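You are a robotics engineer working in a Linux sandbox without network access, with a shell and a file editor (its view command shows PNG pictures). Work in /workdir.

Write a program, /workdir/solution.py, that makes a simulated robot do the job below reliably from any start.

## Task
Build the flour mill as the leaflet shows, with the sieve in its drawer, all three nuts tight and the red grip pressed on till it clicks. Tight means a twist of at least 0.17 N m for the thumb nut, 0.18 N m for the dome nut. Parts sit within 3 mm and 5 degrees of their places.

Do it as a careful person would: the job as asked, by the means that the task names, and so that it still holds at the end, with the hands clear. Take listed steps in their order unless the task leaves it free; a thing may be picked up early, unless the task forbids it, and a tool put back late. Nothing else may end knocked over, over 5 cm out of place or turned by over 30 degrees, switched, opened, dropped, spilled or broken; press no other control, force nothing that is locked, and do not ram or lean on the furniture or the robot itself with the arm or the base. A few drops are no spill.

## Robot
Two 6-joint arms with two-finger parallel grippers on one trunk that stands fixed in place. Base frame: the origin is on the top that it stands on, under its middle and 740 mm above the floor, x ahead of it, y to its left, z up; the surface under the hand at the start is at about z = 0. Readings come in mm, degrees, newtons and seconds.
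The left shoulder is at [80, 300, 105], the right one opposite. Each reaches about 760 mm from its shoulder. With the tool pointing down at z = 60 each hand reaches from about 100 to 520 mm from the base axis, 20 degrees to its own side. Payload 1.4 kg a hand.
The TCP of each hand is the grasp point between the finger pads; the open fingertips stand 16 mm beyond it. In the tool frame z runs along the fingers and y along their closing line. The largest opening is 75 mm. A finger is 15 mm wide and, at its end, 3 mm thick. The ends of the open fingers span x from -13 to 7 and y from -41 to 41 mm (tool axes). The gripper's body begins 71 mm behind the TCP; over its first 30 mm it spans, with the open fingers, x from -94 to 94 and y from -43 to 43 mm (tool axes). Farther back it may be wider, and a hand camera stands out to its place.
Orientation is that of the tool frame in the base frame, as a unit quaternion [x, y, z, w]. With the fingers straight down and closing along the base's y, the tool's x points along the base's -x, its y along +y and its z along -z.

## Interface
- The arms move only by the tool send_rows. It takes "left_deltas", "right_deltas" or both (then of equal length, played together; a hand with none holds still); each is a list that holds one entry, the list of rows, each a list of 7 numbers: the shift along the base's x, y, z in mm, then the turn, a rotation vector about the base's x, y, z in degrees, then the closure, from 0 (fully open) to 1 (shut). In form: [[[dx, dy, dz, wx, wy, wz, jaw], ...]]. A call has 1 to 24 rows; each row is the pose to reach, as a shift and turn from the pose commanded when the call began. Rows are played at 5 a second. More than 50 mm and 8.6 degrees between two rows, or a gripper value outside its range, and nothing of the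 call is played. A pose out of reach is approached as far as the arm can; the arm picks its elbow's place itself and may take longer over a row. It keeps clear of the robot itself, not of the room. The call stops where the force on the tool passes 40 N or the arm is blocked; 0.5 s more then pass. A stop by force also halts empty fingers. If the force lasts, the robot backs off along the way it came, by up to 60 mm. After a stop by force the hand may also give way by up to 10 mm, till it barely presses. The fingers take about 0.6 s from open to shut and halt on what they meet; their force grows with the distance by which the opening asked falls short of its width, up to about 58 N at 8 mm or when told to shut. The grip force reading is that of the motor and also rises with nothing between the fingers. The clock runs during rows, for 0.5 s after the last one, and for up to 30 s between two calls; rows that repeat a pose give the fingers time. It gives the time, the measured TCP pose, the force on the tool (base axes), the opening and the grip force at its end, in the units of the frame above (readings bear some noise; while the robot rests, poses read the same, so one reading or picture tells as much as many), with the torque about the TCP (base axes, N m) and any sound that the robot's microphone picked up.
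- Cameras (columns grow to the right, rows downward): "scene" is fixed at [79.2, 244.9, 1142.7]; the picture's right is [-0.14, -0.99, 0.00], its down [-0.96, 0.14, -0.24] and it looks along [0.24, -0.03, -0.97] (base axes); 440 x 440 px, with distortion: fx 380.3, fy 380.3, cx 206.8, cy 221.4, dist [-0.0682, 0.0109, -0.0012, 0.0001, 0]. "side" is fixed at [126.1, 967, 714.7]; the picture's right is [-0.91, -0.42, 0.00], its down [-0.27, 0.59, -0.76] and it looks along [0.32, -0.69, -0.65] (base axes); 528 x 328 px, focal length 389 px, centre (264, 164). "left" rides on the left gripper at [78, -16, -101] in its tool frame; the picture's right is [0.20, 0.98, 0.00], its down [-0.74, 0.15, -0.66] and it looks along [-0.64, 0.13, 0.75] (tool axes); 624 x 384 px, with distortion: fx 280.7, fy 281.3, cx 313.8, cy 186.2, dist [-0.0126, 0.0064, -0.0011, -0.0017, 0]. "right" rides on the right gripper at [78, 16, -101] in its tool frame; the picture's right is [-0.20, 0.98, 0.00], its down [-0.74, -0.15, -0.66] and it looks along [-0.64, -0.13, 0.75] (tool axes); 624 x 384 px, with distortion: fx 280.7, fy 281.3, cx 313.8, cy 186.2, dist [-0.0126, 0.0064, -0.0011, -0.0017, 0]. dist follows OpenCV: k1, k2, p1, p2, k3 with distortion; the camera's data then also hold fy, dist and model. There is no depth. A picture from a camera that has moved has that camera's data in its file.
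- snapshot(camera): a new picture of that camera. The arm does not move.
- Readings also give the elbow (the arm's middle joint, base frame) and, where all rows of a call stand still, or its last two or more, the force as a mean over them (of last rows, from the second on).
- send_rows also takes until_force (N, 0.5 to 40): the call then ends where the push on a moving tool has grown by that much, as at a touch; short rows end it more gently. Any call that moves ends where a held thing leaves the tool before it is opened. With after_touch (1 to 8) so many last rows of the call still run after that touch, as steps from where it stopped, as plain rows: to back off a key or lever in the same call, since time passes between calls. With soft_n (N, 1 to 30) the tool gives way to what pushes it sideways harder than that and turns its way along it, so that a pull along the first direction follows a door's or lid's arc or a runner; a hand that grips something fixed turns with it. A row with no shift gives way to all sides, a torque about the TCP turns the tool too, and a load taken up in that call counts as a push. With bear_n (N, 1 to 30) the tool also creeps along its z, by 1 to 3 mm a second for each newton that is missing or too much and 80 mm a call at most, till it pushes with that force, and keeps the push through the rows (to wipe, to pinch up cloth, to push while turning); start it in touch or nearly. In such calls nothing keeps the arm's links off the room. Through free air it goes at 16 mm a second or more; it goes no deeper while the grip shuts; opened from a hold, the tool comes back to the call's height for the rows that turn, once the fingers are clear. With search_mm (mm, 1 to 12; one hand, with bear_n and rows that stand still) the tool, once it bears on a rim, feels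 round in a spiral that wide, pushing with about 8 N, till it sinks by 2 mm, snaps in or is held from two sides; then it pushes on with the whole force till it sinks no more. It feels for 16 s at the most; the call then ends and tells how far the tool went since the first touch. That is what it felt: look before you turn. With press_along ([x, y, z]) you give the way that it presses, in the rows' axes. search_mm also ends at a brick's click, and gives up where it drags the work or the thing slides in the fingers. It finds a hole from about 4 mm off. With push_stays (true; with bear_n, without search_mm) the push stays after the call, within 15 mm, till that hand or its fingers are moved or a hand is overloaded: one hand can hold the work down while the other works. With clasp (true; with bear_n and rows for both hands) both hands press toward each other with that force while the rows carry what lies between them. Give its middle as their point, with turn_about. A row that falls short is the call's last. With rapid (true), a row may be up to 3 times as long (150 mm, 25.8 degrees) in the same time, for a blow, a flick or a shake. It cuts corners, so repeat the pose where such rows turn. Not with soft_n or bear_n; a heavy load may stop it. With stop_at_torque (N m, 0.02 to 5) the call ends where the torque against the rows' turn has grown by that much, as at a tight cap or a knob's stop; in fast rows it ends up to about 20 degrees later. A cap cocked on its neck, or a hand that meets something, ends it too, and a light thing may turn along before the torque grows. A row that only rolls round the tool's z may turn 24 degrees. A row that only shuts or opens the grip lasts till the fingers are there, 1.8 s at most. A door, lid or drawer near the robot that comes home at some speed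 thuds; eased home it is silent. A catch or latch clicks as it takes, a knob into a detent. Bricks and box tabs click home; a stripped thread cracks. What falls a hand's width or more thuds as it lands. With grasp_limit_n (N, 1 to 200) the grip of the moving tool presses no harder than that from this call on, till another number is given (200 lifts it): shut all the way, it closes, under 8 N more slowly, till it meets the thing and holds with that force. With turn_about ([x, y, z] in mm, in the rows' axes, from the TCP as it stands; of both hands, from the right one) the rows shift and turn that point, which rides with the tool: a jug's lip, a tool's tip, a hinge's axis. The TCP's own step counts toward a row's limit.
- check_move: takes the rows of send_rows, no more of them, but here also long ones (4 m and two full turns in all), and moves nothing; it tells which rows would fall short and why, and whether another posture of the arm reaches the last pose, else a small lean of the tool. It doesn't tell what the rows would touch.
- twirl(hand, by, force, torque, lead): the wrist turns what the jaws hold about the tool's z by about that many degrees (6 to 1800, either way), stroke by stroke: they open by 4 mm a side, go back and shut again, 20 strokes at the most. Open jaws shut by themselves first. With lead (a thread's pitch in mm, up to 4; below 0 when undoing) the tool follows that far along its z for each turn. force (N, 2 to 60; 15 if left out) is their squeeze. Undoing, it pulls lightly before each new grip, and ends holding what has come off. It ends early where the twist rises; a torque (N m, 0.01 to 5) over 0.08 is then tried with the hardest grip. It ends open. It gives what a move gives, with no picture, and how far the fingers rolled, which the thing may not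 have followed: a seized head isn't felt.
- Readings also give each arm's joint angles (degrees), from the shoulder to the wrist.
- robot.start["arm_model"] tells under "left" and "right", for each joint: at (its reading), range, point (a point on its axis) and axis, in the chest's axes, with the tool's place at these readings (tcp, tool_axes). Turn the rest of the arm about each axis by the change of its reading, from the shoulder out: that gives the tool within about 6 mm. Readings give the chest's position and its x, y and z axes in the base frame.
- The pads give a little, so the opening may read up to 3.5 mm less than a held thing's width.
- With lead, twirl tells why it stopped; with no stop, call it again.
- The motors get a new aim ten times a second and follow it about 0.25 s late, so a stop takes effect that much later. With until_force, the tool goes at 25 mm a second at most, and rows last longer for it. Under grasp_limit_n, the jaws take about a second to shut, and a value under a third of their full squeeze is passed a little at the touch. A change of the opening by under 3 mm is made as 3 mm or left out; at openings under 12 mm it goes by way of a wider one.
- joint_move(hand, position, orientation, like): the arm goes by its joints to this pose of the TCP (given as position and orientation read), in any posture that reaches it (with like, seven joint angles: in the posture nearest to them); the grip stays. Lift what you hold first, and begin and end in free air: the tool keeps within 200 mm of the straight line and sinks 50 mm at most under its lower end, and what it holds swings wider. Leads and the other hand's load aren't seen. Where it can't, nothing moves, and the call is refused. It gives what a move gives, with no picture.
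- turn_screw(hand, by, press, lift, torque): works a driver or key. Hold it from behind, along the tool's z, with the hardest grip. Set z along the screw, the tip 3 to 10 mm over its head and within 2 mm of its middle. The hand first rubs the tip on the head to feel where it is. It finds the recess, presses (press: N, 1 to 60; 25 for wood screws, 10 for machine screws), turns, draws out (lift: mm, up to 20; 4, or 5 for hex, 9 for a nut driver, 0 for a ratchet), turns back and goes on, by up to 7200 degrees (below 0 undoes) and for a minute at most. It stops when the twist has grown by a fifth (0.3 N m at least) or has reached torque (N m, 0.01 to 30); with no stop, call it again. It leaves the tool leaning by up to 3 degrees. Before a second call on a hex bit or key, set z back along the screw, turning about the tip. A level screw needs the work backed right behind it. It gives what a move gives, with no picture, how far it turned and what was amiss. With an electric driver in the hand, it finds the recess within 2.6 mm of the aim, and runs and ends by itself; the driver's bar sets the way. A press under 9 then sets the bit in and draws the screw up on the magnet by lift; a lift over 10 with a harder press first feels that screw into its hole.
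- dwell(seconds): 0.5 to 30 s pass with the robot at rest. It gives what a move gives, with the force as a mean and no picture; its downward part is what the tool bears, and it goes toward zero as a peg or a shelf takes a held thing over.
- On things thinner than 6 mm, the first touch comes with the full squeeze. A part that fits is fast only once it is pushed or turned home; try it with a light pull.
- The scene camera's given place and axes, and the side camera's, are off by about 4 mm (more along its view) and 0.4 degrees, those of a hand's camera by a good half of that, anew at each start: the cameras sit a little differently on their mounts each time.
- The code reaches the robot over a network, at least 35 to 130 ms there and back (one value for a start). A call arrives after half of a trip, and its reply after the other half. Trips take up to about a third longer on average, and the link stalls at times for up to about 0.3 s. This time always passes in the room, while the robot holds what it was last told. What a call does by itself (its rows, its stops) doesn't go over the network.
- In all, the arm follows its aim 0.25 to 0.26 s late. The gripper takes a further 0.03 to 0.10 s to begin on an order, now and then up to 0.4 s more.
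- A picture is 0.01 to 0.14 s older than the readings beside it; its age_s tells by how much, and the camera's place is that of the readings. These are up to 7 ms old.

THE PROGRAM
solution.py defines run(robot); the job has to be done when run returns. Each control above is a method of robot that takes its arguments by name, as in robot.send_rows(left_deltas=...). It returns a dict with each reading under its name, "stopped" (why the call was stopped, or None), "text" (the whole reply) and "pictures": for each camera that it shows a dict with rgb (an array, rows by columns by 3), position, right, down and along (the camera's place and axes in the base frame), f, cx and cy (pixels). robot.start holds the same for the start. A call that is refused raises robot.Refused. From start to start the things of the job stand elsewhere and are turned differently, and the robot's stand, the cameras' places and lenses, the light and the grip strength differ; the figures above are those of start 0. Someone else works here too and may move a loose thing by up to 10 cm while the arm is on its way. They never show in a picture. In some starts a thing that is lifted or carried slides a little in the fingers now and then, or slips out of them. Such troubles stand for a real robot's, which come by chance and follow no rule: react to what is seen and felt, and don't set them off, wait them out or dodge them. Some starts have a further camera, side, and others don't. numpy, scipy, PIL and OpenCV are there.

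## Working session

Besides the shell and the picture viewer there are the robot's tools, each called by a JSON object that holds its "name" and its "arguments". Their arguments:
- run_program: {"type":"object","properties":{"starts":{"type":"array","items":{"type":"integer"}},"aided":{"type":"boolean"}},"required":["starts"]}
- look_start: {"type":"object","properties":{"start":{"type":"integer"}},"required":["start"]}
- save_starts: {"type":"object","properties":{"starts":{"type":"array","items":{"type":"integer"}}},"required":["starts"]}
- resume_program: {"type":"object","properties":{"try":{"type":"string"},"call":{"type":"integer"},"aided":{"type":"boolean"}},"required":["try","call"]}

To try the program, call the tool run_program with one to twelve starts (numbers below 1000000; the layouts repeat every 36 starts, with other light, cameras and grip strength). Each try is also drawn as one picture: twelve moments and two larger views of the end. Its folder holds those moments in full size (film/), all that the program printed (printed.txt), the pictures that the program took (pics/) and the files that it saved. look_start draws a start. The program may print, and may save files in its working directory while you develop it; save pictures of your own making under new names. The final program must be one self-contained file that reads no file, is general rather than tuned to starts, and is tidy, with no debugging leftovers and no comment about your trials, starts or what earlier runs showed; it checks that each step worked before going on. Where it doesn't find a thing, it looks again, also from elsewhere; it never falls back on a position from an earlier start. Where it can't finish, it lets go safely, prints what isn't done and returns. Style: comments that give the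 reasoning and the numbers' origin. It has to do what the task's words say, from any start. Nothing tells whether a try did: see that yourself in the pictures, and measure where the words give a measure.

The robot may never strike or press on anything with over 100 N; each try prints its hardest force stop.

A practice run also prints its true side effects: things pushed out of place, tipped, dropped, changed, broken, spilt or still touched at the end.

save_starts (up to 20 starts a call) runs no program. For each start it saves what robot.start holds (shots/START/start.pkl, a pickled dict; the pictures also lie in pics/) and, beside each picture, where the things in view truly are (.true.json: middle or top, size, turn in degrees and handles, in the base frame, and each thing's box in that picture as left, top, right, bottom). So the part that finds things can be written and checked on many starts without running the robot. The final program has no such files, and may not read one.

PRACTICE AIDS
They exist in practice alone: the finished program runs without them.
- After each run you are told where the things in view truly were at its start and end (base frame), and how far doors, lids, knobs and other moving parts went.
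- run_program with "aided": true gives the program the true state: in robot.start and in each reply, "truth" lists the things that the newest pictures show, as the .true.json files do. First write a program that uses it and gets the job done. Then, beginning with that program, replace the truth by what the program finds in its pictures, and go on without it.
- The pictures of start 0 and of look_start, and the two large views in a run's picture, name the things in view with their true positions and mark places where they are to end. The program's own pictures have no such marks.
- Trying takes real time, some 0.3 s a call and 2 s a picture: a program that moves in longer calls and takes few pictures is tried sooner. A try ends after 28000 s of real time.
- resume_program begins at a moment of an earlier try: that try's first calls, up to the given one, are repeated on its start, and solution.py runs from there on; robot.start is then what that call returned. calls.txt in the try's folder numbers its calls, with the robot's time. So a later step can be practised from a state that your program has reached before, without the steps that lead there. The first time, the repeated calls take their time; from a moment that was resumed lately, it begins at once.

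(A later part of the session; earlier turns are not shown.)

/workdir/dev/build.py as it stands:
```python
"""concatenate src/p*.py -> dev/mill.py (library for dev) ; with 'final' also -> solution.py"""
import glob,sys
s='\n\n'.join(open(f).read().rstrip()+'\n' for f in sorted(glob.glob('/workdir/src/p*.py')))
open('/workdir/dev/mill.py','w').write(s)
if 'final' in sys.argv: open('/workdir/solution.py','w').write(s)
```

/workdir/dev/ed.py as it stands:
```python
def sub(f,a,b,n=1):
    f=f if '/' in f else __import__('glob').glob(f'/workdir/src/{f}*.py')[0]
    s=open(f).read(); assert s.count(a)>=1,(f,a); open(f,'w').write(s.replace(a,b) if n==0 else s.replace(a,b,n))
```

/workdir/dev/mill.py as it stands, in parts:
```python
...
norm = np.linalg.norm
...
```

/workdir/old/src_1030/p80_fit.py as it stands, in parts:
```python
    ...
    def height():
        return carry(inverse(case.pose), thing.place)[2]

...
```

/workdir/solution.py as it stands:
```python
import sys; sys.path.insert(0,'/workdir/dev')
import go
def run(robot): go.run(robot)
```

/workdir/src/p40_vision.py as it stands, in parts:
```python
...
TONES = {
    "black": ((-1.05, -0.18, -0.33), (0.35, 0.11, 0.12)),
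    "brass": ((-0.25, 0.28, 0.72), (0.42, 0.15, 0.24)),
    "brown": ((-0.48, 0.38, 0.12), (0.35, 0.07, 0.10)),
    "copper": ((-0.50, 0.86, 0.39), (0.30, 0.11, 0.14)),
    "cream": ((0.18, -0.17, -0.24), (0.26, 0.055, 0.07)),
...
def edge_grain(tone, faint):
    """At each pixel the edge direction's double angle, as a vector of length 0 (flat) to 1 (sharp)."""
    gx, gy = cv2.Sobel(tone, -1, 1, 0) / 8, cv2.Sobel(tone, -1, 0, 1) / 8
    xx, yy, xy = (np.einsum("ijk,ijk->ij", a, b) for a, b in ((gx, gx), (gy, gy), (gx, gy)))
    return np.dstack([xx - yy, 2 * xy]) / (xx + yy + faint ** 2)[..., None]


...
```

```bash
cd /workdir; cat src/p62_find.py src/p64_survey.py; cat dev/h.py
```

```text
# ----------------------------------------------------------------------------
# Finding things. All pictures are laid over one chart of the table, where a
# thing's colour falls on the same place from every side. The best places on
# that chart are then judged by fitting the thing's edges to the pictures.
# ----------------------------------------------------------------------------

CELL = 3.0
CHART = np.stack(np.meshgrid(np.arange(-10, 700, CELL), np.arange(-880, 800, CELL), indexing="ij"), -1)

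# What a thing is sought by: colours and level edges, each at the height where it shows best.
# The rack is sought with its pillars and shaft in it.
SIGNS = {
    "leaflet": (("paper", 5), ("paper", 70), ("paper", 130), ("edge", 0)),
    "case": (("brown", 74), ("green", 80), ("edge", 74)),
    "drawer": (("wood", 30), ("brown", 40), ("edge", 46)),
    "sieve": (("mesh", 6), ("edge", 19)),
    "full rack": (("black", 55), ("edge", 21), ("edge", 77)),
    "bridge": (("green", 8), ("edge", 10)),
    "crank": (("black", 8), ("edge", 10)),
    "hopper": (("green", 35), ("edge", 46)),
    "ring": (("grey", 22), ("edge", 28)),
    "pillar": (("black", 50), ("edge", 72)),
    "cone": (("cream", 12), ("edge", 26)),
    "bush": (("white", 15), ("edge", 18)),
    "grip": (("red", 28), ("edge", 37)),
    "spacer": (("copper", 7), ("edge", 9)),
    "thumb nut": (("brass", 9), ("edge", 12)),
    "dome nut": (("mirror", 12), ("edge", 14)),
}
TWO_FOLD = ("case", "sieve", "bridge")  # from above, these look the same half a turn on
SIZES = (("leaflet", "case"), ("drawer", "sieve", "rack", "bridge", "crank", "hopper", "ring"),
         ("pillar", "cone", "bush", "grip", "spacer", "thumb nut"), ("dome nut",))
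LANDMARKS = ("leaflet", "case", "drawer", "sieve", "rack", "bridge", "hopper", "ring")


def link_solids(arm):
    """The upper arm and forearm as (solids, pose), for telling what they hide."""
    points = carry(arm.base.pose, arm.joints.points[1:4])
        axes = Rotation.align_vectors([b - a], [UP])[0].as_matrix()
        yield [tube(LINK_RADIUS + 6, 0, -30, norm(b - a) + 30, "robot")], pose(a, axes)


class View:
    """A picture that is kept, with the arms as they stood for it."""

    def __init__(self, world, arm=None):
        self.world, self.picture = world, world.snapshot(arm)
        self.eye = arm.eye if arm else world.overhead
        self.reads = [(a, a.read) for a in world.arms.values()]
        self.settle()

    @contextlib.contextmanager
    def recalled(self):
        now = [(arm, arm.read) for arm, _ in self.reads]
        for arm, read in self.reads:
            arm.note(read)
        yield
        self.settle()
        for arm, read in now:
            arm.note(read)

    def settle(self):
        """Keep the camera's pose and the robot's shape as they are now believed to have been."""
        self.at, self.robot = self.eye.pose, [(STAND, np.eye(4))]
        for arm, _ in self.reads:
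            self.robot += [(hand_solids(round(arm.width, 1)), arm.pose), *link_solids(arm)]
            if arm.eye is not self.eye:
                self.robot.append((PALM.solids, arm.pose))
        self.depth = None

    def hiders(self):
        return self.robot + [(t.solids, t.pose) for t in self.world.things if t.known]

    def weights(self, points):
        """The points' pixels, and how finely each is seen: 0 where it is hidden or out of view."""
        picture = self.picture
        if self.depth is None:
            grid = np.stack(np.meshgrid(*(np.arange(1.5, n, 4) for n in picture.size)), -1)
            depth = cast(self.hiders(), self.at[:3, 3], picture.rays(grid) @ self.at[:3, :3].T)[0]
            self.depth = cv2.erode(np.minimum(depth, 9999).reshape(grid.shape[:2]).astype(np.float32), np.ones((2, 2)))
        rays = (points - self.at[:3, 3]).astype(np.float32)
        local = rays @ self.at[:3, :3].astype(np.float32)
        pixels, far = picture.project(local).astype(np.float32), np.sqrt(np.einsum("...i,...i", rays, rays))
        seen = (local[..., 2] > 0.55 * far) & (far < cv2.remap(self.depth, pixels / 4 - 0.375, None, cv2.INTER_NEAREST))
        return pixels, seen * np.sqrt(np.abs(rays[..., 2]) / far) * float(picture.focal[0]) / far


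def chart(views, sign, height):
    """At each place at that height, the mean over the views of a colour's likeness or of the edges' grain."""
    points = np.dstack([CHART, np.full(CHART.shape[:2], height)])
    total, weights = 0.0, 0.08
    for view in views:
        pixels, weight = view.weights(points)
        if sign == "edge":
            shown = edge_grain(sample(view.picture.tone, pixels), 0.06)
            weight = cv2.erode(weight, np.ones((3, 3)))
        else:
            shown = sample(view.picture.likeness(sign, 0.7), pixels)[..., None]
        total, weights = total + weight[..., None] * shown, weights + weight[..., None]
    return (total / weights).astype(np.float32)


@functools.lru_cache(maxsize=None)
def template(kind, sign, height, yaw):
    """A small chart of a sign, round the thing's middle. Colours count against it just outside it."""
    body = body_of(kind)
    n, T = int(body.reach / CELL) + 6, spun(yaw) @ pose(-body.middle * (1, 1, 0))
    if sign == "edge":
        points, tangents = (np.vstack(e) for e in zip(*(s.edges(UP * 1e4, 1.0) for s in SHAPES[kind] if s.drawn)))
        level = (np.abs(points[:, 2] - height) < 2) & (np.abs(tangents[:, 2]) < 0.1)
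        x, y, _ = T[:3, :3] @ tangents[level].T
        grain = np.zeros((2 * n + 1, 2 * n + 1, 2), np.float32)
        np.add.at(grain, tuple((carry(T, points[level])[:, :2] / CELL + n).round().astype(int).T),
                  np.c_[x * x - y * y, -2 * x * y] / level.sum())
        return cv2.GaussianBlur(grain, (0, 0), 0.6)
    grid = np.stack(np.meshgrid(*[np.arange(-n, n + 1) * CELL] * 2, indexing="ij"), -1)
    rays = unit(np.c_[grid.reshape(-1, 2), np.full(grid.size // 2, -1e4)])
    depth, _, colour = (a.reshape(grid.shape[:2]) for a in cast([(SHAPES[kind], T)], UP * 1e4, rays))
    on = (colour == sign) & (np.abs(1e4 - depth - height) < 30)
    off = cv2.dilate(on.astype(np.uint8), cv2.getStructuringElement(cv2.MORPH_ELLIPSE, (9, 9))) > 0
    off &= ~binary_fill_holes(colour == sign)
    return (on / on.sum() - off / off.sum()).astype(np.float32)[..., None]


def likely_places(views, kind, count):
    """The best matches of a thing's signs on the chart, as (match, pose)."""
    body, period = body_of(kind), 180 if kind in TWO_FOLD else 360
    yaws = np.array([0] if kind in ROUND else [-6, 0, 6] if kind == "leaflet" else range(0, period, 9))
    match = np.zeros((len(yaws), *CHART.shape[:2]), np.float32)
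    for sign, height in SIGNS[kind]:
        plan = cv2.split(chart(views, sign, height))
        share = 0.5 / sum((other == "edge") == (sign == "edge") for other, _ in SIGNS[kind])
        for k, yaw in enumerate(yaws):
            for layer, pattern in zip(plan, cv2.split(template(kind, sign, height, yaw))):
                match[k] += share * cv2.filter2D(layer, -1, pattern, borderType=cv2.BORDER_CONSTANT)
    for _ in range(count):
        k, i, j = np.unravel_index(match.argmax(), match.shape)
        yield float(match[k, i, j]), upright(*CHART[i, j], 0, yaws[k]) @ pose(-body.middle * (1, 1, 0))
        alike = np.abs(wrap(yaws - yaws[k], period)) < 50
        match[alike[:, None, None] & (norm(CHART - CHART[i, j], axis=2) < 0.8 * body.reach + 6)] = -1


def ranked_views(views, kind, T):
    body = body_of(kind)
    points = carry(T, body.points[None, ::len(body.points) // 30 + 1])
    weights = {view: view.weights(points)[1].mean() for view in views}
    return sorted((view for view in views if weights[view] > 0.05), key=weights.get, reverse=True)


def judge(world, views, kind, T):
    """Fit a thing near T to the views that show it best: the evidence for it, and the fitted pose."""
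    spread = np.array([30, 30, 1.5, 0.5, 0.5, 4] if kind == "leaflet" else [7, 7, 1.5, 0.5, 0.5, 7 * (kind not in ROUND)])
    chance = 0.3 if kind == "dome nut" else 0.4  # what a fit scores on things that it isn't meant for
    evidence = 0.0
    for view in ranked_views(views, kind, T)[:4]:
        found = fit(view.picture, view.at, SHAPES[kind], T, view.hiders(), np.diag(spread ** 2), world.random)
        if found:
            evidence += (found.score - chance) * min(1.0, found.count / 40)
        if found and found.good:
            T = nudged(T, found.nudge)
            T, spread = upright(*T[:2, 3], 0, yaw_of(T)), np.minimum(spread, [4, 4, 2, 1, 1, 2.5])
        if evidence < -0.12:
            break
    return evidence, T


def opening_shows(views, T):
    """Above zero if the case's black floor shows where it would at T, and its back wall likewise.
    Edges hardly tell this pose from the one half a turn on."""
    total = 0.0
    for view, side in itertools.product(views, (-1, 1)):
        if side * carry(inverse(T), view.at[:3, 3])[1] > 80:
            points = carry(T, [[(x, 64 * side, z) for x in range(-45, 46, 6)] for z in range(14, 58, 4)])
            pixels, weights = view.weights(points)
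            rays = unit(points - view.at[:3, 3]).reshape(-1, 3)
            colours = [cast([(SHAPES["case"], T @ spun(turn))], view.at[:3, 3], rays)[2] for turn in (0, 180)]
            for name in ("black", "brown"):
                likeness = sample(view.picture.likeness(name, 0), pixels) * weights
                total += likeness.ravel() @ ((colours[0] == name) * 1.0 - (colours[1] == name))
    return total


def offers_for(world, views, kind, wanted):
    """(score, pose) for the likeliest places of a kind of thing."""
    offers, least = [], 0.1
    for match, T in likely_places(views, kind, wanted + (4 if kind in ROUND else 7)):
        if match < least:
            break
        evidence, T = judge(world, views, kind, T)
        if kind == "case" and opening_shows(views, T) < 0:
            T = T @ spun(180)
        world.note("offer", kind, round(match, 2), round(evidence, 2), T[:2, 3], round(yaw_of(T)))
        offers.append((evidence + 2 * match, T))
        if sum(score > 1.5 for score, _ in offers) >= wanted:
            least = max(least, 0.7 * match)
    return offers


def locate(world, views, things):
    """Seek these things on the table, the large ones first. Those that are found become known."""
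    for thing in things:
        show(world, thing, False)
    for size in SIZES:
        for view in views:
            view.depth = None
        wanted = collections.Counter(thing.kind for thing in things if thing.kind in size)
        offers = [(score, kind, T) for kind in wanted
                  for score, T in offers_for(world, views, "full rack" if kind == "rack" else kind, wanted[kind])]
        offers.sort(key=lambda offer: 0.7 * sum(t.misses(offer[2][:3, 3]) for t in world.all(offer[1])) - offer[0])
        for score, kind, T in offers:
            thing = next((t for t in things if t.kind == kind and not t.known), None)
            body = body_of(kind)
            overlaps = any(body.gap(T, body_of(t.kind), t.pose, 0.0) < -4 or t.kind == kind
                           and norm(t.place - T[:3, 3]) < body.reach for t in world.things if t.known)
            if thing and not overlaps and score > 0.8:
                world.note("took", kind, round(score, 2))
                thing.put(None, T, lying(kind, 8, 6))
                show(world, thing, True)


def show(world, thing, known):
    """Whatever rides on a thing is lost and found with it."""
    for other in world.things:
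        if other is thing or other.rides_on(thing):
            other.known = known


def learn_from(world, views, things):
    """Measure the things in all views, those that show largest first: they are the hardest to mistake.
    Tells for each in how many more views it was seen than missed."""
    def size(view, thing):
        body = body_of(thing.kind)
        points = carry(thing.pose, body.points[::len(body.points) // 30 + 1])
        local = carry(inverse(view.at), points)
        share = ((local[:, 2] > 0) & view.picture.inside(view.picture.project(local))).mean()
        return share * min(body.reach, 110) * view.picture.focal[0] / norm(local, axis=1).mean()

    def shown(view):
        return sorted(((size(view, t), n, t) for n, t in enumerate(things) if t.known), reverse=True)

    votes = collections.Counter()
    for view in sorted(views, key=lambda v: (v.eye is not world.overhead, -sum(s for s, _, _ in shown(v)))):
        with view.recalled():
            world.note("\nview", views.index(view))
            for pixels, _, thing in shown(view):
                if pixels > 6:
                    votes[thing] += {True: 1, False: -1, None: 0}[world.measure(view.picture, view.eye, thing)]
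    for view in views:
        with view.recalled():
            pass
    return votes


def find_clutter(world, views):
    """Coloured things that are not of the kit, as upright drums of a cup's height."""
    def vivid(picture):
        return np.clip(norm((picture.tone - picture.table)[..., 1:], axis=2) / 0.25 - 1, 0, 1)

    points = np.dstack([CHART, np.full(CHART.shape[:2], 6.0)])
    total, weights = 0.0, 0.04
    for view in views:
        view.depth = None
        pixels, weight = view.weights(points)
        total, weights = total + weight * sample(vivid(view.picture), pixels), weights + weight
    taken = cv2.morphologyEx((total / weights > 0.6).astype(np.uint8), cv2.MORPH_CLOSE, np.ones((3, 3)))
    room = cv2.distanceTransform(binary_fill_holes(taken).astype(np.uint8), cv2.DIST_L2, 5) * CELL
    world.clutter = []
    while room.max() > 10:
        i, j = np.unravel_index(room.argmax(), room.shape)
        T = upright(*CHART[i, j])
        gap = min((body_of(t.kind).distance(carry(inverse(t.pose), T[None, :3, 3]), 999)
                   for t in world.things if t.known and t.kind != "leaflet"), default=0)
        if 8 < gap < 200:  # farther from the kit the hands do not go down
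            world.clutter.append((Body([tube(room[i, j] + 2, 0, 0, 46, "clutter")], 10.0), T))
        room[norm(CHART - CHART[i, j], axis=2) < room[i, j] + 5] = 0
# ----------------------------------------------------------------------------
# Looking over the table.
# ----------------------------------------------------------------------------

# Azimuth and roll of the lookouts. Between them they see each place from two sides or more.
LOOKOUTS = {"right": ((65, 0), (55, -70), (0, 20), (-60, 100)),
            "left": ((-65, 0), (-45, 100), (-10, 0), (50, 0), (70, -100))}


def look_round(world, arm, lookouts):
    """Views from those of the lookouts that the arm can get to."""
    views = []
    for azimuth, roll in lookouts:
        with contextlib.suppress(Trouble):
            arm.go(lookout(azimuth, roll))
            views.append(View(world, arm))
    return views


def tour(world, turn=0):
    """Views from all lookouts, or from others that lie so many degrees aside, and from above."""
    views = []
    for side, lookouts in LOOKOUTS.items():
        arm = world.arms[side]
        views += look_round(world, arm, [(azimuth + turn, roll * (1 - abs(turn) / 40) - 2 * turn)
                                         for azimuth, roll in lookouts])
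        arm.park()
    return views + [View(world)]


def rise(arm):
    """From the start pose straight up to above everything, leaning out just as far as that needs."""
    x, y, _ = arm.read[:3, 3]
    arm.follow([solve_joints(inverse(arm.origin) @ pose((x, y, z), ry(-lean) @ FINGERS_DOWN))
                for z, lean in ((135, 2), (170, 9), (205, 16), (232, 22))] + [lookout(0, 0)])


def make_out(world, views):
    """Find all things in pictures whose cameras may be degrees off. The scene camera is off least, so
    the large things that it shows come first and set the other cameras right."""
    things = [thing for thing in world.things if thing.kind not in TALL]
    if not any(thing.known for thing in things):
        locate(world, views[-1:], [thing for thing in things if thing.kind in LANDMARKS])
    learn_from(world, views, world.things)
    locate(world, views, things)
    learn_from(world, views, world.things)


def survey(world):
    for side, arm in world.arms.items():
        world.set_mount(arm, Picture(world.robot.start["pictures"][side]))
        rise(arm)
    views = []
    for turn in (0, 20, -20):
        views += tour(world, turn)
        make_out(world, views)
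        if all(thing.known for thing in world.things):
            break
    missing = [thing.kind for thing in world.things if not thing.known and thing.kind != "leaflet"]
    if missing:
        raise Trouble("not found: " + ", ".join(missing))
    find_clutter(world, views)
    kit = [carry(t.pose, body_of(t.kind).points)[:, :2] for t in world.things if t.kind != "leaflet"]
    world.field = ConvexHull(np.vstack(kit)).equations


def search(world, thing):
    """Look for a lost thing on the table: first round where it was, then everywhere."""
    last = thing.place
    arm = min(world.arms.values(), key=lambda a: norm(a.origin[:2, 3] - last[:2]))
    nearest = min(world.arms.values(), key=lambda a: norm(a.pose[:2, 3] - last[:2]))
    views = [View(world, nearest)]
    world.other(arm).park()
    azimuth = float(np.clip(arm.radial(last), -75, 75))
    for turn in (None, 0, 20):
        if turn is None:
            views += look_round(world, arm, [(azimuth - 15, 55), (azimuth + 15, -55)]) + [View(world)]
        else:
            views = views + tour(world, turn)
        if learn_from(world, views[-10:], world.things)[thing] > 1 and thing.misses(last) < 2:
            world.note("found", thing.kind, "where it was")
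            return True
        locate(world, views, [thing])
        if thing.known:
            learn_from(world, views, [thing])
            world.note("found", thing.kind, thing.place, "moved", round(norm(thing.place[:2] - last[:2])))
            return True
    return False
"""dev harness: logging, overlays, truth, checkpoints"""
import sys,os,time,pickle,json,traceback,glob
sys.path.insert(0,'/workdir/dev')
import mill; from mill import *
from k import watchdog
np.set_printoptions(precision=1,suppress=True,linewidth=170)
KIND={'mill case':'case','flour drawer':'drawer','flour sieve':'sieve','mill shaft':'shaft','grinding cone':'cone','grinding ring':'ring','mill hopper':'hopper','bridge bar':'bridge','bearing bush':'bush','copper spacer':'spacer','crank grip':'grip'}
LOG=[None]; N=[0]; T0=time.time()
def log(*a):
    if LOG[0] is None: LOG[0]=open('log.txt','w')
    print(*a,file=LOG[0],flush=True)
def tpose(t):
    k=KIND.get(t['name'],t['name']); T=upright(t['centre'][0],t['centre'][1],t['foot_top_z'][0],t['yaw'])
    if k=='drawer': T=T@pose((0,20,0))
    if k=='crank': T=T@pose((-42,0,0))
    return k,T
def from_truth(w,things,grip=None,sig=2.0):
    seen={}
    for t in things:
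        k,T=tpose(t)
        if k not in SHAPES: continue
        th=w.all(k)[seen.get(k,0)]; seen[k]=seen.get(k,0)+1; th.put(None,T,lying(k,sig,2)); th.known=True
    s=w.the('shaft').place; ps=sorted((p.place for p in w.all('pillar')),key=lambda p:norm(p-s))
    r=w.the('rack'); r.put(None,upright(ps[0][0],ps[0][1],0,bearing(s-ps[1])-90),lying('rack',sig,2)); r.known=True
    if grip: g=w.the('grip'); g.put(None,upright(*grip),lying('grip',4,0)); g.known=True
def overlay(w,pic,eye,res,z=2):
    im=cv2.resize(pic.rgb[:,:,::-1],None,fx=z,fy=z,interpolation=cv2.INTER_CUBIC)
    for t,ok in res.items():
        if ok is None: continue
        s=Sight(pic,eye,t.solids,t.pose,w.hiders(t))
        for u in s.pixels(s.points): cv2.circle(im,tuple(np.round((u+.5)*z-.5).astype(int)),0 if ok else 1,(255,255,0) if ok else (255,0,255),-1)
    return im[::-1,::-1].copy()
class Tap:
    """wraps robot: numbers and logs calls"""
    def __init__(s,robot): s.robot=robot; s.start=robot.start; s.Refused=robot.Refused; s.last=robot.start
    def __getattr__(s,name):
        def f(**k):
            N[0]+=1; t0=time.time()
            try: r=getattr(s.robot,name)(**k)
            except s.Refused as e: log(N[0],name,'REFUSED',e); raise
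            if 'truth' in r: s.truth=r['truth']
            if name=='snapshot':
                c=k['camera']; os.makedirs('raw',exist_ok=True); pickle.dump({a:b for a,b in r['pictures'][c].items() if a!='rgb'},open(f'raw/{N[0]:04d}_{c}.pkl','wb')); cv2.imwrite(f'raw/{N[0]:04d}_{c}.png',r['pictures'][c]['rgb'][:,:,::-1],[cv2.IMWRITE_PNG_COMPRESSION,1])
            if name=='send_rows':
                h=[x for x in k if x.endswith('_deltas')][0]; rows=k[h][0]; h=h[:-7]
                odd=[l for l in r['text'].split('\n') if not l.startswith(('left_','right_','time','chest','left joints','right joints','truth'))]
                log(N[0],f"t={r['time']:.1f} r{time.time()-t0:.1f}",h[0],len(rows),'d',np.array(rows[-1][:6]),'j%.2f'%rows[-1][6],{a:b for a,b in k.items() if not a.endswith('_deltas')} or '','got',np.array(r[h+'_position'])-s.last[h+'_position'],turn_vector(read_pose(r,h)[:3,:3]@read_pose(s.last,h)[:3,:3].T),'z',r[h+'_position'][2],'w',r[h+'_gripper_width'],r[h+'_grasp_force'],'F',np.array(r.get(h+'_mean force',r[h+'_wrist_force'])),'M',r[h+'_ft_torque'],odd or '',r['stopped'] or '')
            elif name!='snapshot': log(N[0],name,{a:b for a,b in k.items() if not a.endswith('_deltas')},[l for l in r['text'].split('\n') if not l.startswith(('left_','right_','time','chest','left joints','right joints','truth'))])
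            if 'time' in r: s.last=r
            return r
        return f
FITS=[]
def log_fit(self,picture,eye,thing,found,wide):
    link=self.belief.link(thing,eye)
    with open('fits.pkl','ab') as f: pickle.dump(dict(n=N[0],lens=(picture.focal,picture.centre,picture.dist),table=picture.table,eye=eye.pose,kind=thing.kind,T=thing.pose,cov=link@self.belief.cov@link.T,nudge=found.nudge,edge=found.edge,fill=found.fill,good=found.good,wide=wide,others=[(t.kind,t.pose) for t in self.things if t.known and t is not thing],hands=[(a.width,a.pose) for a in self.arms.values()]),f)
    FITS.append(f"{thing.kind}{' WIDE' if wide else ''}{'' if found.good else ' BAD'} n{found.count} e{found.edge:.2f} f{-1 if found.fill is None else found.fill:.2f} s{found.surprise:.0f} d{norm(found.nudge[:3]):.1f}")
World.log_fit=log_fit
_look=World.look; _snap=World.snapshot
def snap(self,arm=None): self.lastpic=_snap(self,arm); return self.lastpic
def look(self,arm,*wanted,**k):
    FITS.clear(); t=time.time(); res=_look(self,arm,*wanted,**k)
    log(N[0],'look',f'{time.time()-t:.1f}s',' | '.join(FITS))
    if SAVE[0]: os.makedirs('ov',exist_ok=True); cv2.imwrite(f'ov/{N[0]:04d}.jpg',overlay(self,self.lastpic,arm.eye.pose,self.seen),[1,88])
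    return res
SAVE=[True]
World.look=look; World.snapshot=snap
def checkpoint(obj,w,name):
    r,p=w.robot,getattr(w,'lastpic',None); w.robot=None; w.lastpic=None
    pickle.dump((N[0],obj),open(f'ck_{name}.pkl','wb')); w.robot=r; log('== checkpoint',name,'call',N[0],f'real {time.time()-T0:.0f}s')
def restore(path,robot):
    watchdog(1500); N[0],w=pickle.load(open(path,'rb')); w.robot=Tap(robot)
    for t in w.things: t.solids=SHAPES[t.kind]
    return w.robot,w

def versus(w,*kinds):
    """estimate against truth for things in the newest pictures"""
    for t in getattr(w.robot,'truth',[]):
        k,T=tpose(t)
        if k in kinds:
            th=min(w.all(k),key=lambda x:norm(x.place-T[:3,3])); log('   truth',k,t['centre'],t['foot_top_z'],'yaw',t['yaw'],'tilt',t.get('tilt'),'| est',th.place,'yaw %.1f lean %.1f'%(yaw_of(th.pose),lean_of(th.pose)))
World.note=lambda self,*a: log('  *',*a)

def refind(w,t):
    """dev: take the thing's place from the truth"""
    w.robot.snapshot(camera='scene'); L=[tpose(x) for x in w.robot.truth]; others=[o for o in w.all(t.kind) if o is not t]
    L=[T for k,T in L if k==t.kind and all(norm(o.place-T[:3,3])>10 for o in others)]
    t.put(None,L[0],lying(t.kind,2,2)); t.known=True; log('refound',t.kind,t.place)
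def fetch(w,a,t,g):
    for i in range(2):
        c,spin=plan_pick(Space(a,[t]),t.kind,t.pose,g)
        try: return pick(a,t,g,spin)
        except Trouble as e: log('TROUBLE',e); a.move(lifted(a.pose,60)); refind(w,t)
    raise Trouble('fetch')
def sync(w,robot):
    for s,a in w.arms.items():
        a.note(read_pose(robot.start,s)); a.aim=a.read; a.width=a.opening=robot.start[s+'_gripper_width']
def tr(w,name,near=None):
    L=[t for t in w.robot.truth if t['name']==name]
    return min(L,key=lambda t:-t['centre'][2]) if L else None
```

```bash
cd /workdir; cat dev/det.py | head -60; sed -n 1,110p src/p40_vision.py; grep -n "lru_cache\|functools.cache" src/*.py
```

```text
"""offline detector test on runs/*/survey.pkl"""
from h import *
import h
class Replay:
    class Refused(Exception): pass
    def __init__(s,d): s.d=d; s.start=d['start']; s.next=None
    def snapshot(s,camera): return dict(pictures={camera:s.next})
def views_of(d):
    R=Replay(d); w=World(R); V=[]
    for s,a in w.arms.items(): w.set_mount(a,Picture(R.start['pictures'][s]))
    for side,v,pic,reads in d['views']:
        for s,a in w.arms.items(): a.note(reads[s])
        R.next=pic; V.append(View(w,w.arms[side]))
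    R.next=d['scene']; V.append(View(w)); return w,V
def true_list(d):
    T={}
    for L in [d['start']['truth']]+d['truth']:
        for t in (L['things'] if isinstance(L,dict) else L or []): T[t['name'],tuple(t['centre'][:2])]=tpose(t)
    return list(T.values())
def report(w,d,kinds=None):
    out=[]; errs=[]
    for k,T in true_list(d):
        if kinds and k not in kinds: continue
        c=[t for t in w.all(k) if t.known]
        if not c: out.append(f'MISSING {k} {T[:2,3]}'); continue
        t=min(c,key=lambda t:norm(t.place-T[:3,3])); e=norm((t.place-T[:3,3])[:2]); y=0 if k in ROUND else wrap(yaw_of(t.pose)-yaw_of(T),180 if k in('bridge','sieve') else 360)
        errs.append(e)
        if e>12 or abs(y)>5: out.append(f'WRONG {k} {T[:2,3]} e{e:.0f} y{y:.0f}')
    return f'med {np.median(errs):.1f} max {max(errs):.1f} '+'; '.join(out)
def picture_of(w,V,name):
    ims=[]
    for v in V:
        im=v.picture.rgb[:,:,::-1].copy()
        for t in w.things:
            if t.known and norm(t.place-v.at[:3,3])<2000:
                s=Sight(v.picture,v.at,t.solids,t.pose,v.robot+[(o.solids,o.pose) for o in w.things if o.known and o is not t])
                for u in s.pixels(s.points): im[int(round(u[1])),int(round(u[0]))]=(255,255,0)
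        if v.eye is w.overhead: im=np.pad(cv2.resize(im,(384,384),interpolation=cv2.INTER_AREA),((0,0),(0,240),(0,0)))
        else: im=im[::-1,::-1]
        ims.append(im)
    ims+=[ims[0]*0]*(12-len(ims)); cv2.imwrite(name,np.vstack([np.hstack(ims[i:i+3]) for i in (0,3,6,9)]))
if __name__=='__main__':
    verbose='-v' in sys.argv; World.note=(lambda s,*a:print(*a)) if verbose else (lambda s,*a:None)
    def lf(s,picture,eye,thing,found,wide):
        if verbose: print('' if found.good else 'BAD',thing.kind[:4],found.count,round(found.edge,2),found.fill and round(found.fill,2),round(found.surprise),end=' |')
    World.log_fit=lf
    args=[a for a in sys.argv[1:] if a[0]!='-']; fs=sorted(glob.glob('/workdir/runs/*/survey.pkl'),key=lambda f:int(f.split('start')[1].split('/')[0]))
    for f in fs[::2] if '-0' in sys.argv else fs[1::2] if '-1' in sys.argv else fs:
        n=f.split('start')[1].split('/')[0]
        if args and n not in args: continue
        d=pickle.load(open(f,'rb')); t0=time.time(); w,V=views_of(d); notes=[]; first=[]
        if not verbose: World.note=lambda s,*a:notes.append(a)
        L=learn_from
        def lf2(w,V,T):
            if not first: first.append(report(w,d,[t.kind for t in w.things if t.known and t.kind in LANDMARKS]+['case'])+' of %d'%sum(t.known for t in w.things)); notes.clear()
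            L(w,V,T)
        mill.learn_from=lf2; make_out(w,V); mill.learn_from=L; find_clutter(w,V)
        print(n,f'[{time.time()-t0:.0f}s]',first[0],'||',report(w,d),'| leaf',[t.place[:2].round().astype(int).tolist() for t in w.all('leaflet') if t.known],'grip',w.the('grip').known and w.the('grip').place[:2].round(),'low',sorted((a[2],a[1]) for a in notes if a[0]=='took')[:2],'clut',len(w.clutter),flush=True)
        pickle.dump(dict(things=[(t.kind,t.pose) for t in w.things if t.known],clutter=[(b.solids[0].profile[1,0],T) for b,T in w.clutter],truth=true_list(d)),open(f'/workdir/tmp/cal/found_{n}.pkl','wb'))
        if args: picture_of(w,V,'/workdir/tmp/m.png')
# ----------------------------------------------------------------------------
# Seeing. A thing is measured by fitting the edges of its model to a picture.
# ----------------------------------------------------------------------------

# Each material's tone (see Picture) less that of the table, and its spread, from pictures of the kit.
TONES = {
    "black": ((-1.05, -0.18, -0.33), (0.35, 0.11, 0.12)),
    "brass": ((-0.25, 0.28, 0.72), (0.42, 0.15, 0.24)),
    "brown": ((-0.48, 0.38, 0.12), (0.35, 0.07, 0.10)),
    "copper": ((-0.50, 0.86, 0.39), (0.30, 0.11, 0.14)),
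    "cream": ((0.18, -0.17, -0.24), (0.26, 0.055, 0.07)),
    "glint": ((0.20, -0.12, -0.20), (0.60, 0.10, 0.14)),
    "green": ((-0.68, -0.70, -0.07), (0.33, 0.18, 0.12)),
    "grey": ((-0.60, -0.13, -0.23), (0.28, 0.10, 0.12)),
    "mesh": ((0.04, -0.26, -0.37), (0.22, 0.06, 0.07)),
    "paper": ((0.25, -0.20, -0.22), (0.25, 0.06, 0.08)),
    "red": ((-0.62, 1.15, -0.17), (0.33, 0.24, 0.15)),
    "white": ((0.25, -0.24, -0.32), (0.40, 0.07, 0.07)),
    "wood": ((-0.17, 0.16, 0.11), (0.25, 0.05, 0.07)),
}
TONE_MIX = np.array([(0.25, 0.5, 0.25), (2.0, -2.0, 0), (0, 1.5, -1.5)], np.float32).T


def sample(image, pixels):
    """The image's values at a two-dimensional array of pixels."""
    return cv2.remap(image, pixels.astype(np.float32), None, cv2.INTER_LINEAR, borderMode=cv2.BORDER_REPLICATE)


def edge_grain(tone, faint):
    """At each pixel the edge direction's double angle, as a vector of length 0 (flat) to 1 (sharp)."""
    gx, gy = cv2.Sobel(tone, -1, 1, 0) / 8, cv2.Sobel(tone, -1, 0, 1) / 8
    xx, yy, xy = (np.einsum("ijk,ijk->ij", a, b) for a, b in ((gx, gx), (gy, gy), (gx, gy)))
    return np.dstack([xx - yy, 2 * xy]) / (xx + yy + faint ** 2)[..., None]


class Picture:
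    """One picture with its lens; `reported` is the camera's pose as the robot gives it."""

    def __init__(self, data):
        self.rgb = np.ascontiguousarray(data["rgb"], np.uint8)
        axes = np.c_[data["right"], data["down"], data["along"]]
        self.reported = pose(data["position"], Rotation.from_matrix(axes).as_matrix())
        self.focal = np.array([data["f"], data.get("fy", data["f"])], float)
        self.centre = np.array([data["cx"], data["cy"]], float)
        self.dist = np.array(data.get("dist", np.zeros(5)), float)
        self.size = np.array(self.rgb.shape[1::-1])
        # Log colour turns shading into an offset. Brightness comes first; the two colour
        # differences are stretched because they mark a part's outline better than shadows do.
        self.light = cv2.GaussianBlur(self.rgb.astype(np.float32), (0, 0), 0.6) + 20
        self.tone = np.log(self.light) @ TONE_MIX
        self.table = np.zeros(3, np.float32)
        self.maps = {}

    def project(self, points):
        """Pixels of points given in the camera's frame."""
        depth = np.maximum(points[..., 2], 1e-3)
        x, y = np.clip(points[..., 0] / depth, -2, 2), np.clip(points[..., 1] / depth, -2, 2)
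        k1, k2, p1, p2, k3 = self.dist.tolist()
        r2 = x * x + y * y
        g = 1 + r2 * (k1 + r2 * (k2 + r2 * k3))
        u = x * g + 2 * p1 * x * y + p2 * (r2 + 2 * x * x)
        v = y * g + p1 * (r2 + 2 * y * y) + 2 * p2 * x * y
        return np.stack([u, v], -1) * self.focal + self.centre

    def rays(self, pixels):
        """Directions, in the camera's frame, in which these pixels look."""
        K = np.array([[self.focal[0], 0, self.centre[0]], [0, self.focal[1], self.centre[1]], [0, 0, 1]])
        flat = cv2.undistortPoints(np.asarray(pixels, float).reshape(-1, 1, 2), K, self.dist)[:, 0]
        return unit(np.c_[flat, np.ones(len(flat))])

    def inside(self, pixels, margin=1):
        return ((pixels >= margin) & (pixels <= self.size - 1 - margin)).all(-1)

    def grain(self, blur):
        if ("grain", blur) not in self.maps:
            if "tensor" not in self.maps:
                self.maps["tensor"] = edge_grain(self.tone, 0.04)  # the table's wood has slopes up to 0.03
            # Blurring spreads a thin edge out; the factor restores its height.
            self.maps["grain", blur] = cv2.GaussianBlur(self.maps["tensor"], (0, 0), blur) * math.hypot(1, blur / 1.3)
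        return self.maps["grain", blur]

    def sharpness(self):
        self.grain(1.0)
        return norm(self.maps["tensor"], axis=2)

    def likeness(self, colour, blur):
        """At each pixel, from 0 to 1, how much it looks like this material."""
        if (colour, blur) not in self.maps:
            if blur:
                self.maps[colour, blur] = cv2.GaussianBlur(self.likeness(colour, 0), (0, 0), blur)
            elif colour == "mirror":  # it has no colour of its own, but it glitters
                self.maps[colour, 0] = self.sharpness() * self.likeness("glint", 0)
            else:
                mean, spread = np.array(TONES[colour], np.float32)
                far = np.square((self.tone - self.table - mean) / spread).sum(2)
                self.maps[colour, 0] = 1 / (1 + np.square(far / 6))
        return self.maps[colour, blur]

    def nearest_edges(self, pixels, normals, reach):
        """How far along each normal the best edge lies, and how clear it is (0 to 1)."""
        steps = np.arange(-reach - 1, reach + 1.01, 0.5)
        line = pixels[:, None] + normals[:, None] * steps[:, None]
        along = (normals @ [[0, 1], [-1, 0]])[:, None]
        # The logarithm would shift a blurred edge toward its dark side, so here it is made linear.
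        light = sum(sample(self.light, line + along * k) for k in (-1, 0, 1))
        tone = light / light.mean(1, keepdims=True) @ TONE_MIX
        slope, steps = norm(tone[:, 4:] - tone[:, :-4], axis=2) / 2, steps[2:-2]
        peak = np.zeros(slope.shape, bool)
        peak[:, 1:-1] = (slope[:, 1:-1] >= slope[:, 2:]) & (slope[:, 1:-1] > slope[:, :-2])
        liking = np.minimum(slope, 0.25) * np.exp(-0.5 * (steps / (0.6 * reach)) ** 2)
src/p20_models.py:93:@functools.lru_cache(maxsize=None)
src/p55_clear.py:32:@functools.lru_cache(maxsize=None)
src/p55_clear.py:37:@functools.lru_cache(maxsize=None)
src/p55_clear.py:130:        @functools.lru_cache(maxsize=None)
src/p62_find.py:104:@functools.lru_cache(maxsize=None)
```

```bash
cd /workdir; export PYTHONPATH=$PYTHONPATH:/workdir/tmp:/workdir/dev:/workdir/src OMP_NUM_THREADS=1; grep -n "\.maps\|\.grain(\|likeness(\|sharpness(" src/*.py | cut -c1-170; ls runs/*/survey.pkl | head -3
cat > tmp/mem.py <<'E'
import sys,runpy,resource,time
sys.argv=sys.argv[1:]
try: runpy.run_path(sys.argv[0],run_name='__main__')
finally: print('peak MB',resource.getrusage(0).ru_maxrss//1024,'cpu',round(time.process_time()))
E
python tmp/mem.py dev/det.py 37
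```

```text
src/p40_vision.py:52:        self.maps = {}
src/p40_vision.py:75:        if ("grain", blur) not in self.maps:
src/p40_vision.py:76:            if "tensor" not in self.maps:
src/p40_vision.py:77:                self.maps["tensor"] = edge_grain(self.tone, 0.04)  # the table's wood has slopes up to 0.03
src/p40_vision.py:79:            self.maps["grain", blur] = cv2.GaussianBlur(self.maps["tensor"], (0, 0), blur) * math.hypot(1, blur / 1.3)
src/p40_vision.py:80:        return self.maps["grain", blur]
src/p40_vision.py:82:    def sharpness(self):
src/p40_vision.py:83:        self.grain(1.0)
src/p40_vision.py:84:        return norm(self.maps["tensor"], axis=2)
src/p40_vision.py:86:    def likeness(self, colour, blur):
src/p40_vision.py:88:        if (colour, blur) not in self.maps:
src/p40_vision.py:90:                self.maps[colour, blur] = cv2.GaussianBlur(self.likeness(colour, 0), (0, 0), blur)
src/p40_vision.py:92:                self.maps[colour, 0] = self.sharpness() * self.likeness("glint", 0)
src/p40_vision.py:96:                self.maps[colour, 0] = 1 / (1 + np.square(far / 6))
src/p40_vision.py:97:        return self.maps[colour, blur]
src/p40_vision.py:185:        grain = sample(self.picture.grain(blur), place(self.points[some]))
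src/p40_vision.py:189:            likeness = self.picture.likeness(name, blur)
src/p62_find.py:99:            shown = sample(view.picture.likeness(sign, 0.7), pixels)[..., None]
src/p62_find.py:179:                likeness = sample(view.picture.likeness(name, 0), pixels) * weights
runs/041_start0/survey.pkl
runs/041_start18/survey.pkl
runs/041_start32/survey.pkl
37 [36s] med 4.1 max 7.9  of 11 || med 2.8 max 5.7  | leaf [[534, 49], [523, -603]] grip [ 368. -290.] low [(np.float64(1.5), 'dome nut'), (np.float64(1.78), 'leaflet')] clut 7
peak MB 664 cpu 39
```

```bash
cd /workdir; export PYTHONPATH=$PYTHONPATH:/workdir/tmp:/workdir/dev:/workdir/src OMP_NUM_THREADS=1
python - <<'E'
from ed import sub
s=open('src/p40_vision.py').read()
a=s.index("    def grain(self, blur):"); b=s.index("    def nearest_edges")
s=s[:a]+'''    @functools.lru_cache(maxsize=16)  # a map takes 1 to 2 MB, so only the latest are kept
    def grain(self, blur):
        if not blur:
            return edge_grain(self.tone, 0.04)  # the table's wood has slopes up to 0.03
        # Blurring spreads a thin edge out; the factor restores its height.
        return cv2.GaussianBlur(self.grain(0), (0, 0), blur) * math.hypot(1, blur / 1.3)

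    @functools.lru_cache(maxsize=32)
    def likeness(self, colour, blur):
        """At each pixel, from 0 to 1, how much it looks like this material."""
        if blur:
            return cv2.GaussianBlur(self.likeness(colour, 0), (0, 0), blur)
        if colour == "mirror":  # it has no colour of its own, but it glitters
            return norm(self.grain(0), axis=2) * self.likeness("glint", 0)
        mean, spread = np.array(TONES[colour], np.float32)
        off = (self.tone - self.table - mean) / spread
        return 1 / (1 + np.square(np.einsum("ijk,ijk->ij", off, off) / 6))

'''+s[b:]
s=s.replace("        self.maps = {}\n","")
open('src/p40_vision.py','w').write(s)
E
grep -n "\.table\b" src/*.py | cut -c1-170; sed -n 170,200p src/p40_vision.py; python dev/build.py;  python tmp/mem.py dev/det.py 37
```

```text
src/p40_vision.py:51:        self.table = np.zeros(3, np.float32)
src/p40_vision.py:88:        off = (self.tone - self.table - mean) / spread
src/p60_world.py:91:        picture.table = self.tones.get(camera, np.median(picture.tone, axis=(0, 1)))
src/p62_find.py:258:        return np.clip(norm((picture.tone - picture.table)[..., 1:], axis=2) / 0.25 - 1, 0, 1)
                self.faces.append((name, points[on], points[off], on.sum() / (own & seen).sum()))
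        return self.faces

    def scores(self, place, blur):
        """Edge and colour agreement of many trial poses; place(points) gives their pixels in each."""
        some = slice(None, None, len(self.points) // 120 + 1)
        nx, ny = self.normals[some].T
        grain = sample(self.picture.grain(blur), place(self.points[some]))
        edge = (grain * np.c_[nx * nx - ny * ny, 2 * nx * ny]).sum(2).mean(1)
        fill = np.zeros(len(edge))
        for name, on, off, share in self.paint():
            likeness = self.picture.likeness(name, blur)
            fill += share * sample(likeness, place(on[::len(on) // 50 + 1])).mean(1)
            if len(off) > 5:
                fill -= share * sample(likeness, place(off[::len(off) // 40 + 1])).mean(1)
        return edge, fill

    def modes(self, cov):
        """The covariance as nudges of one sigma each, sorted by how many pixels they move the outline."""
        values, vectors = np.linalg.eigh(cov)
        root = vectors * np.sqrt(np.maximum(values, 1e-12))
        moves = self.slopes(self.points[::len(self.points) // 30 + 1]).reshape(-1, 6) @ root
        _, sizes, mix = np.linalg.svd(moves / math.sqrt(len(moves) / 2), full_matrices=False)
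        return root @ mix.T, sizes

    def search(self, cov, random):
        """The nudge, within some three sigma, that agrees best with the picture: trials are strewn
        widely on a blurred picture, then ever closer round the best ones on sharper ones."""
        modes, sizes = self.modes(cov)
        if sizes[0] < 0.8:
            return np.zeros(6)
37 [55s] med 4.1 max 7.9  of 11 || med 2.8 max 5.7  | leaf [[534, 49], [523, -603]] grip [ 368. -290.] low [(np.float64(1.5), 'dome nut'), (np.float64(1.78), 'leaflet')] clut 7
peak MB 289 cpu 55
```

```bash
cd /workdir; export PYTHONPATH=$PYTHONPATH:/workdir/tmp:/workdir/dev:/workdir/src OMP_NUM_THREADS=1
python - <<'E'
from ed import sub
sub('p40','maxsize=16)','maxsize=24)')
sub('p40','maxsize=32)','maxsize=64)')
E
python dev/build.py;  (MALLOC_TRIM_THRESHOLD_=100000000 MALLOC_MMAP_THRESHOLD_=100000000 python tmp/mem.py dev/det.py 37 | tail -1) & python -m cProfile -o tmp/prof.out tmp/mem.py dev/det.py 37 | tail -1; wait; python -c "
import pstats; pstats.Stats('tmp/prof.out').sort_stats('tottime').print_stats(14)" | tail -20 | cut -c1-150
```

```text
peak MB 342 cpu 58
peak MB 344 cpu 66
   Ordered by: internal time
   List reduced from 2559 to 14 due to restriction <14>

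   ncalls  tottime  percall  cumtime  percall filename:lineno(function)
     1300   18.593    0.014   18.593    0.014 {filter2D}
    17591    4.628    0.000    6.172    0.000 /workdir/dev/mill.py:626(project)
     5185    3.932    0.001   10.365    0.002 /workdir/dev/mill.py:260(cast)
    11010    3.458    0.000    3.458    0.000 {remap}
    10549    3.050    0.000    3.313    0.000 /workdir/dev/mill.py:211(hit)
      728    2.917    0.004   10.469    0.014 /workdir/dev/mill.py:1449(weights)
  795/488    2.887    0.004    4.441    0.009 /workdir/dev/mill.py:653(likeness)
   108427    2.497    0.000    2.497    0.000 {method 'reduce' of 'numpy.ufunc' objects}
     1616    2.429    0.002    2.429    0.002 {built-in method numpy._core._multiarray_umath.c_einsum}
      118    1.502    0.013   40.188    0.341 /workdir/dev/mill.py:1500(likely_places)
    34992    1.277    0.000    1.277    0.000 {method 'astype' of 'numpy.ndarray' objects}
    16544    1.131    0.000    1.927    0.000 /workdir/dev/mill.py:149(hit)
     4810    0.908    0.000    3.700    0.001 /workdir/dev/mill.py:779(<lambda>)
      770    0.820    0.001    0.820    0.001 {GaussianBlur}
```

```bash
cd /workdir; python - <<'E'
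s=open('dev/h.py').read()
s=s.replace("f'real {time.time()-T0:.0f}s')","f'real {time.time()-T0:.0f}s',resource.getrusage(0).ru_maxrss//1024,'MB')").replace("import sys,os,time,","import resource,sys,os,time,")
open('dev/h.py','w').write(s)
E
rm -rf runs/046_start*/raw
```

```text
(no output)
```

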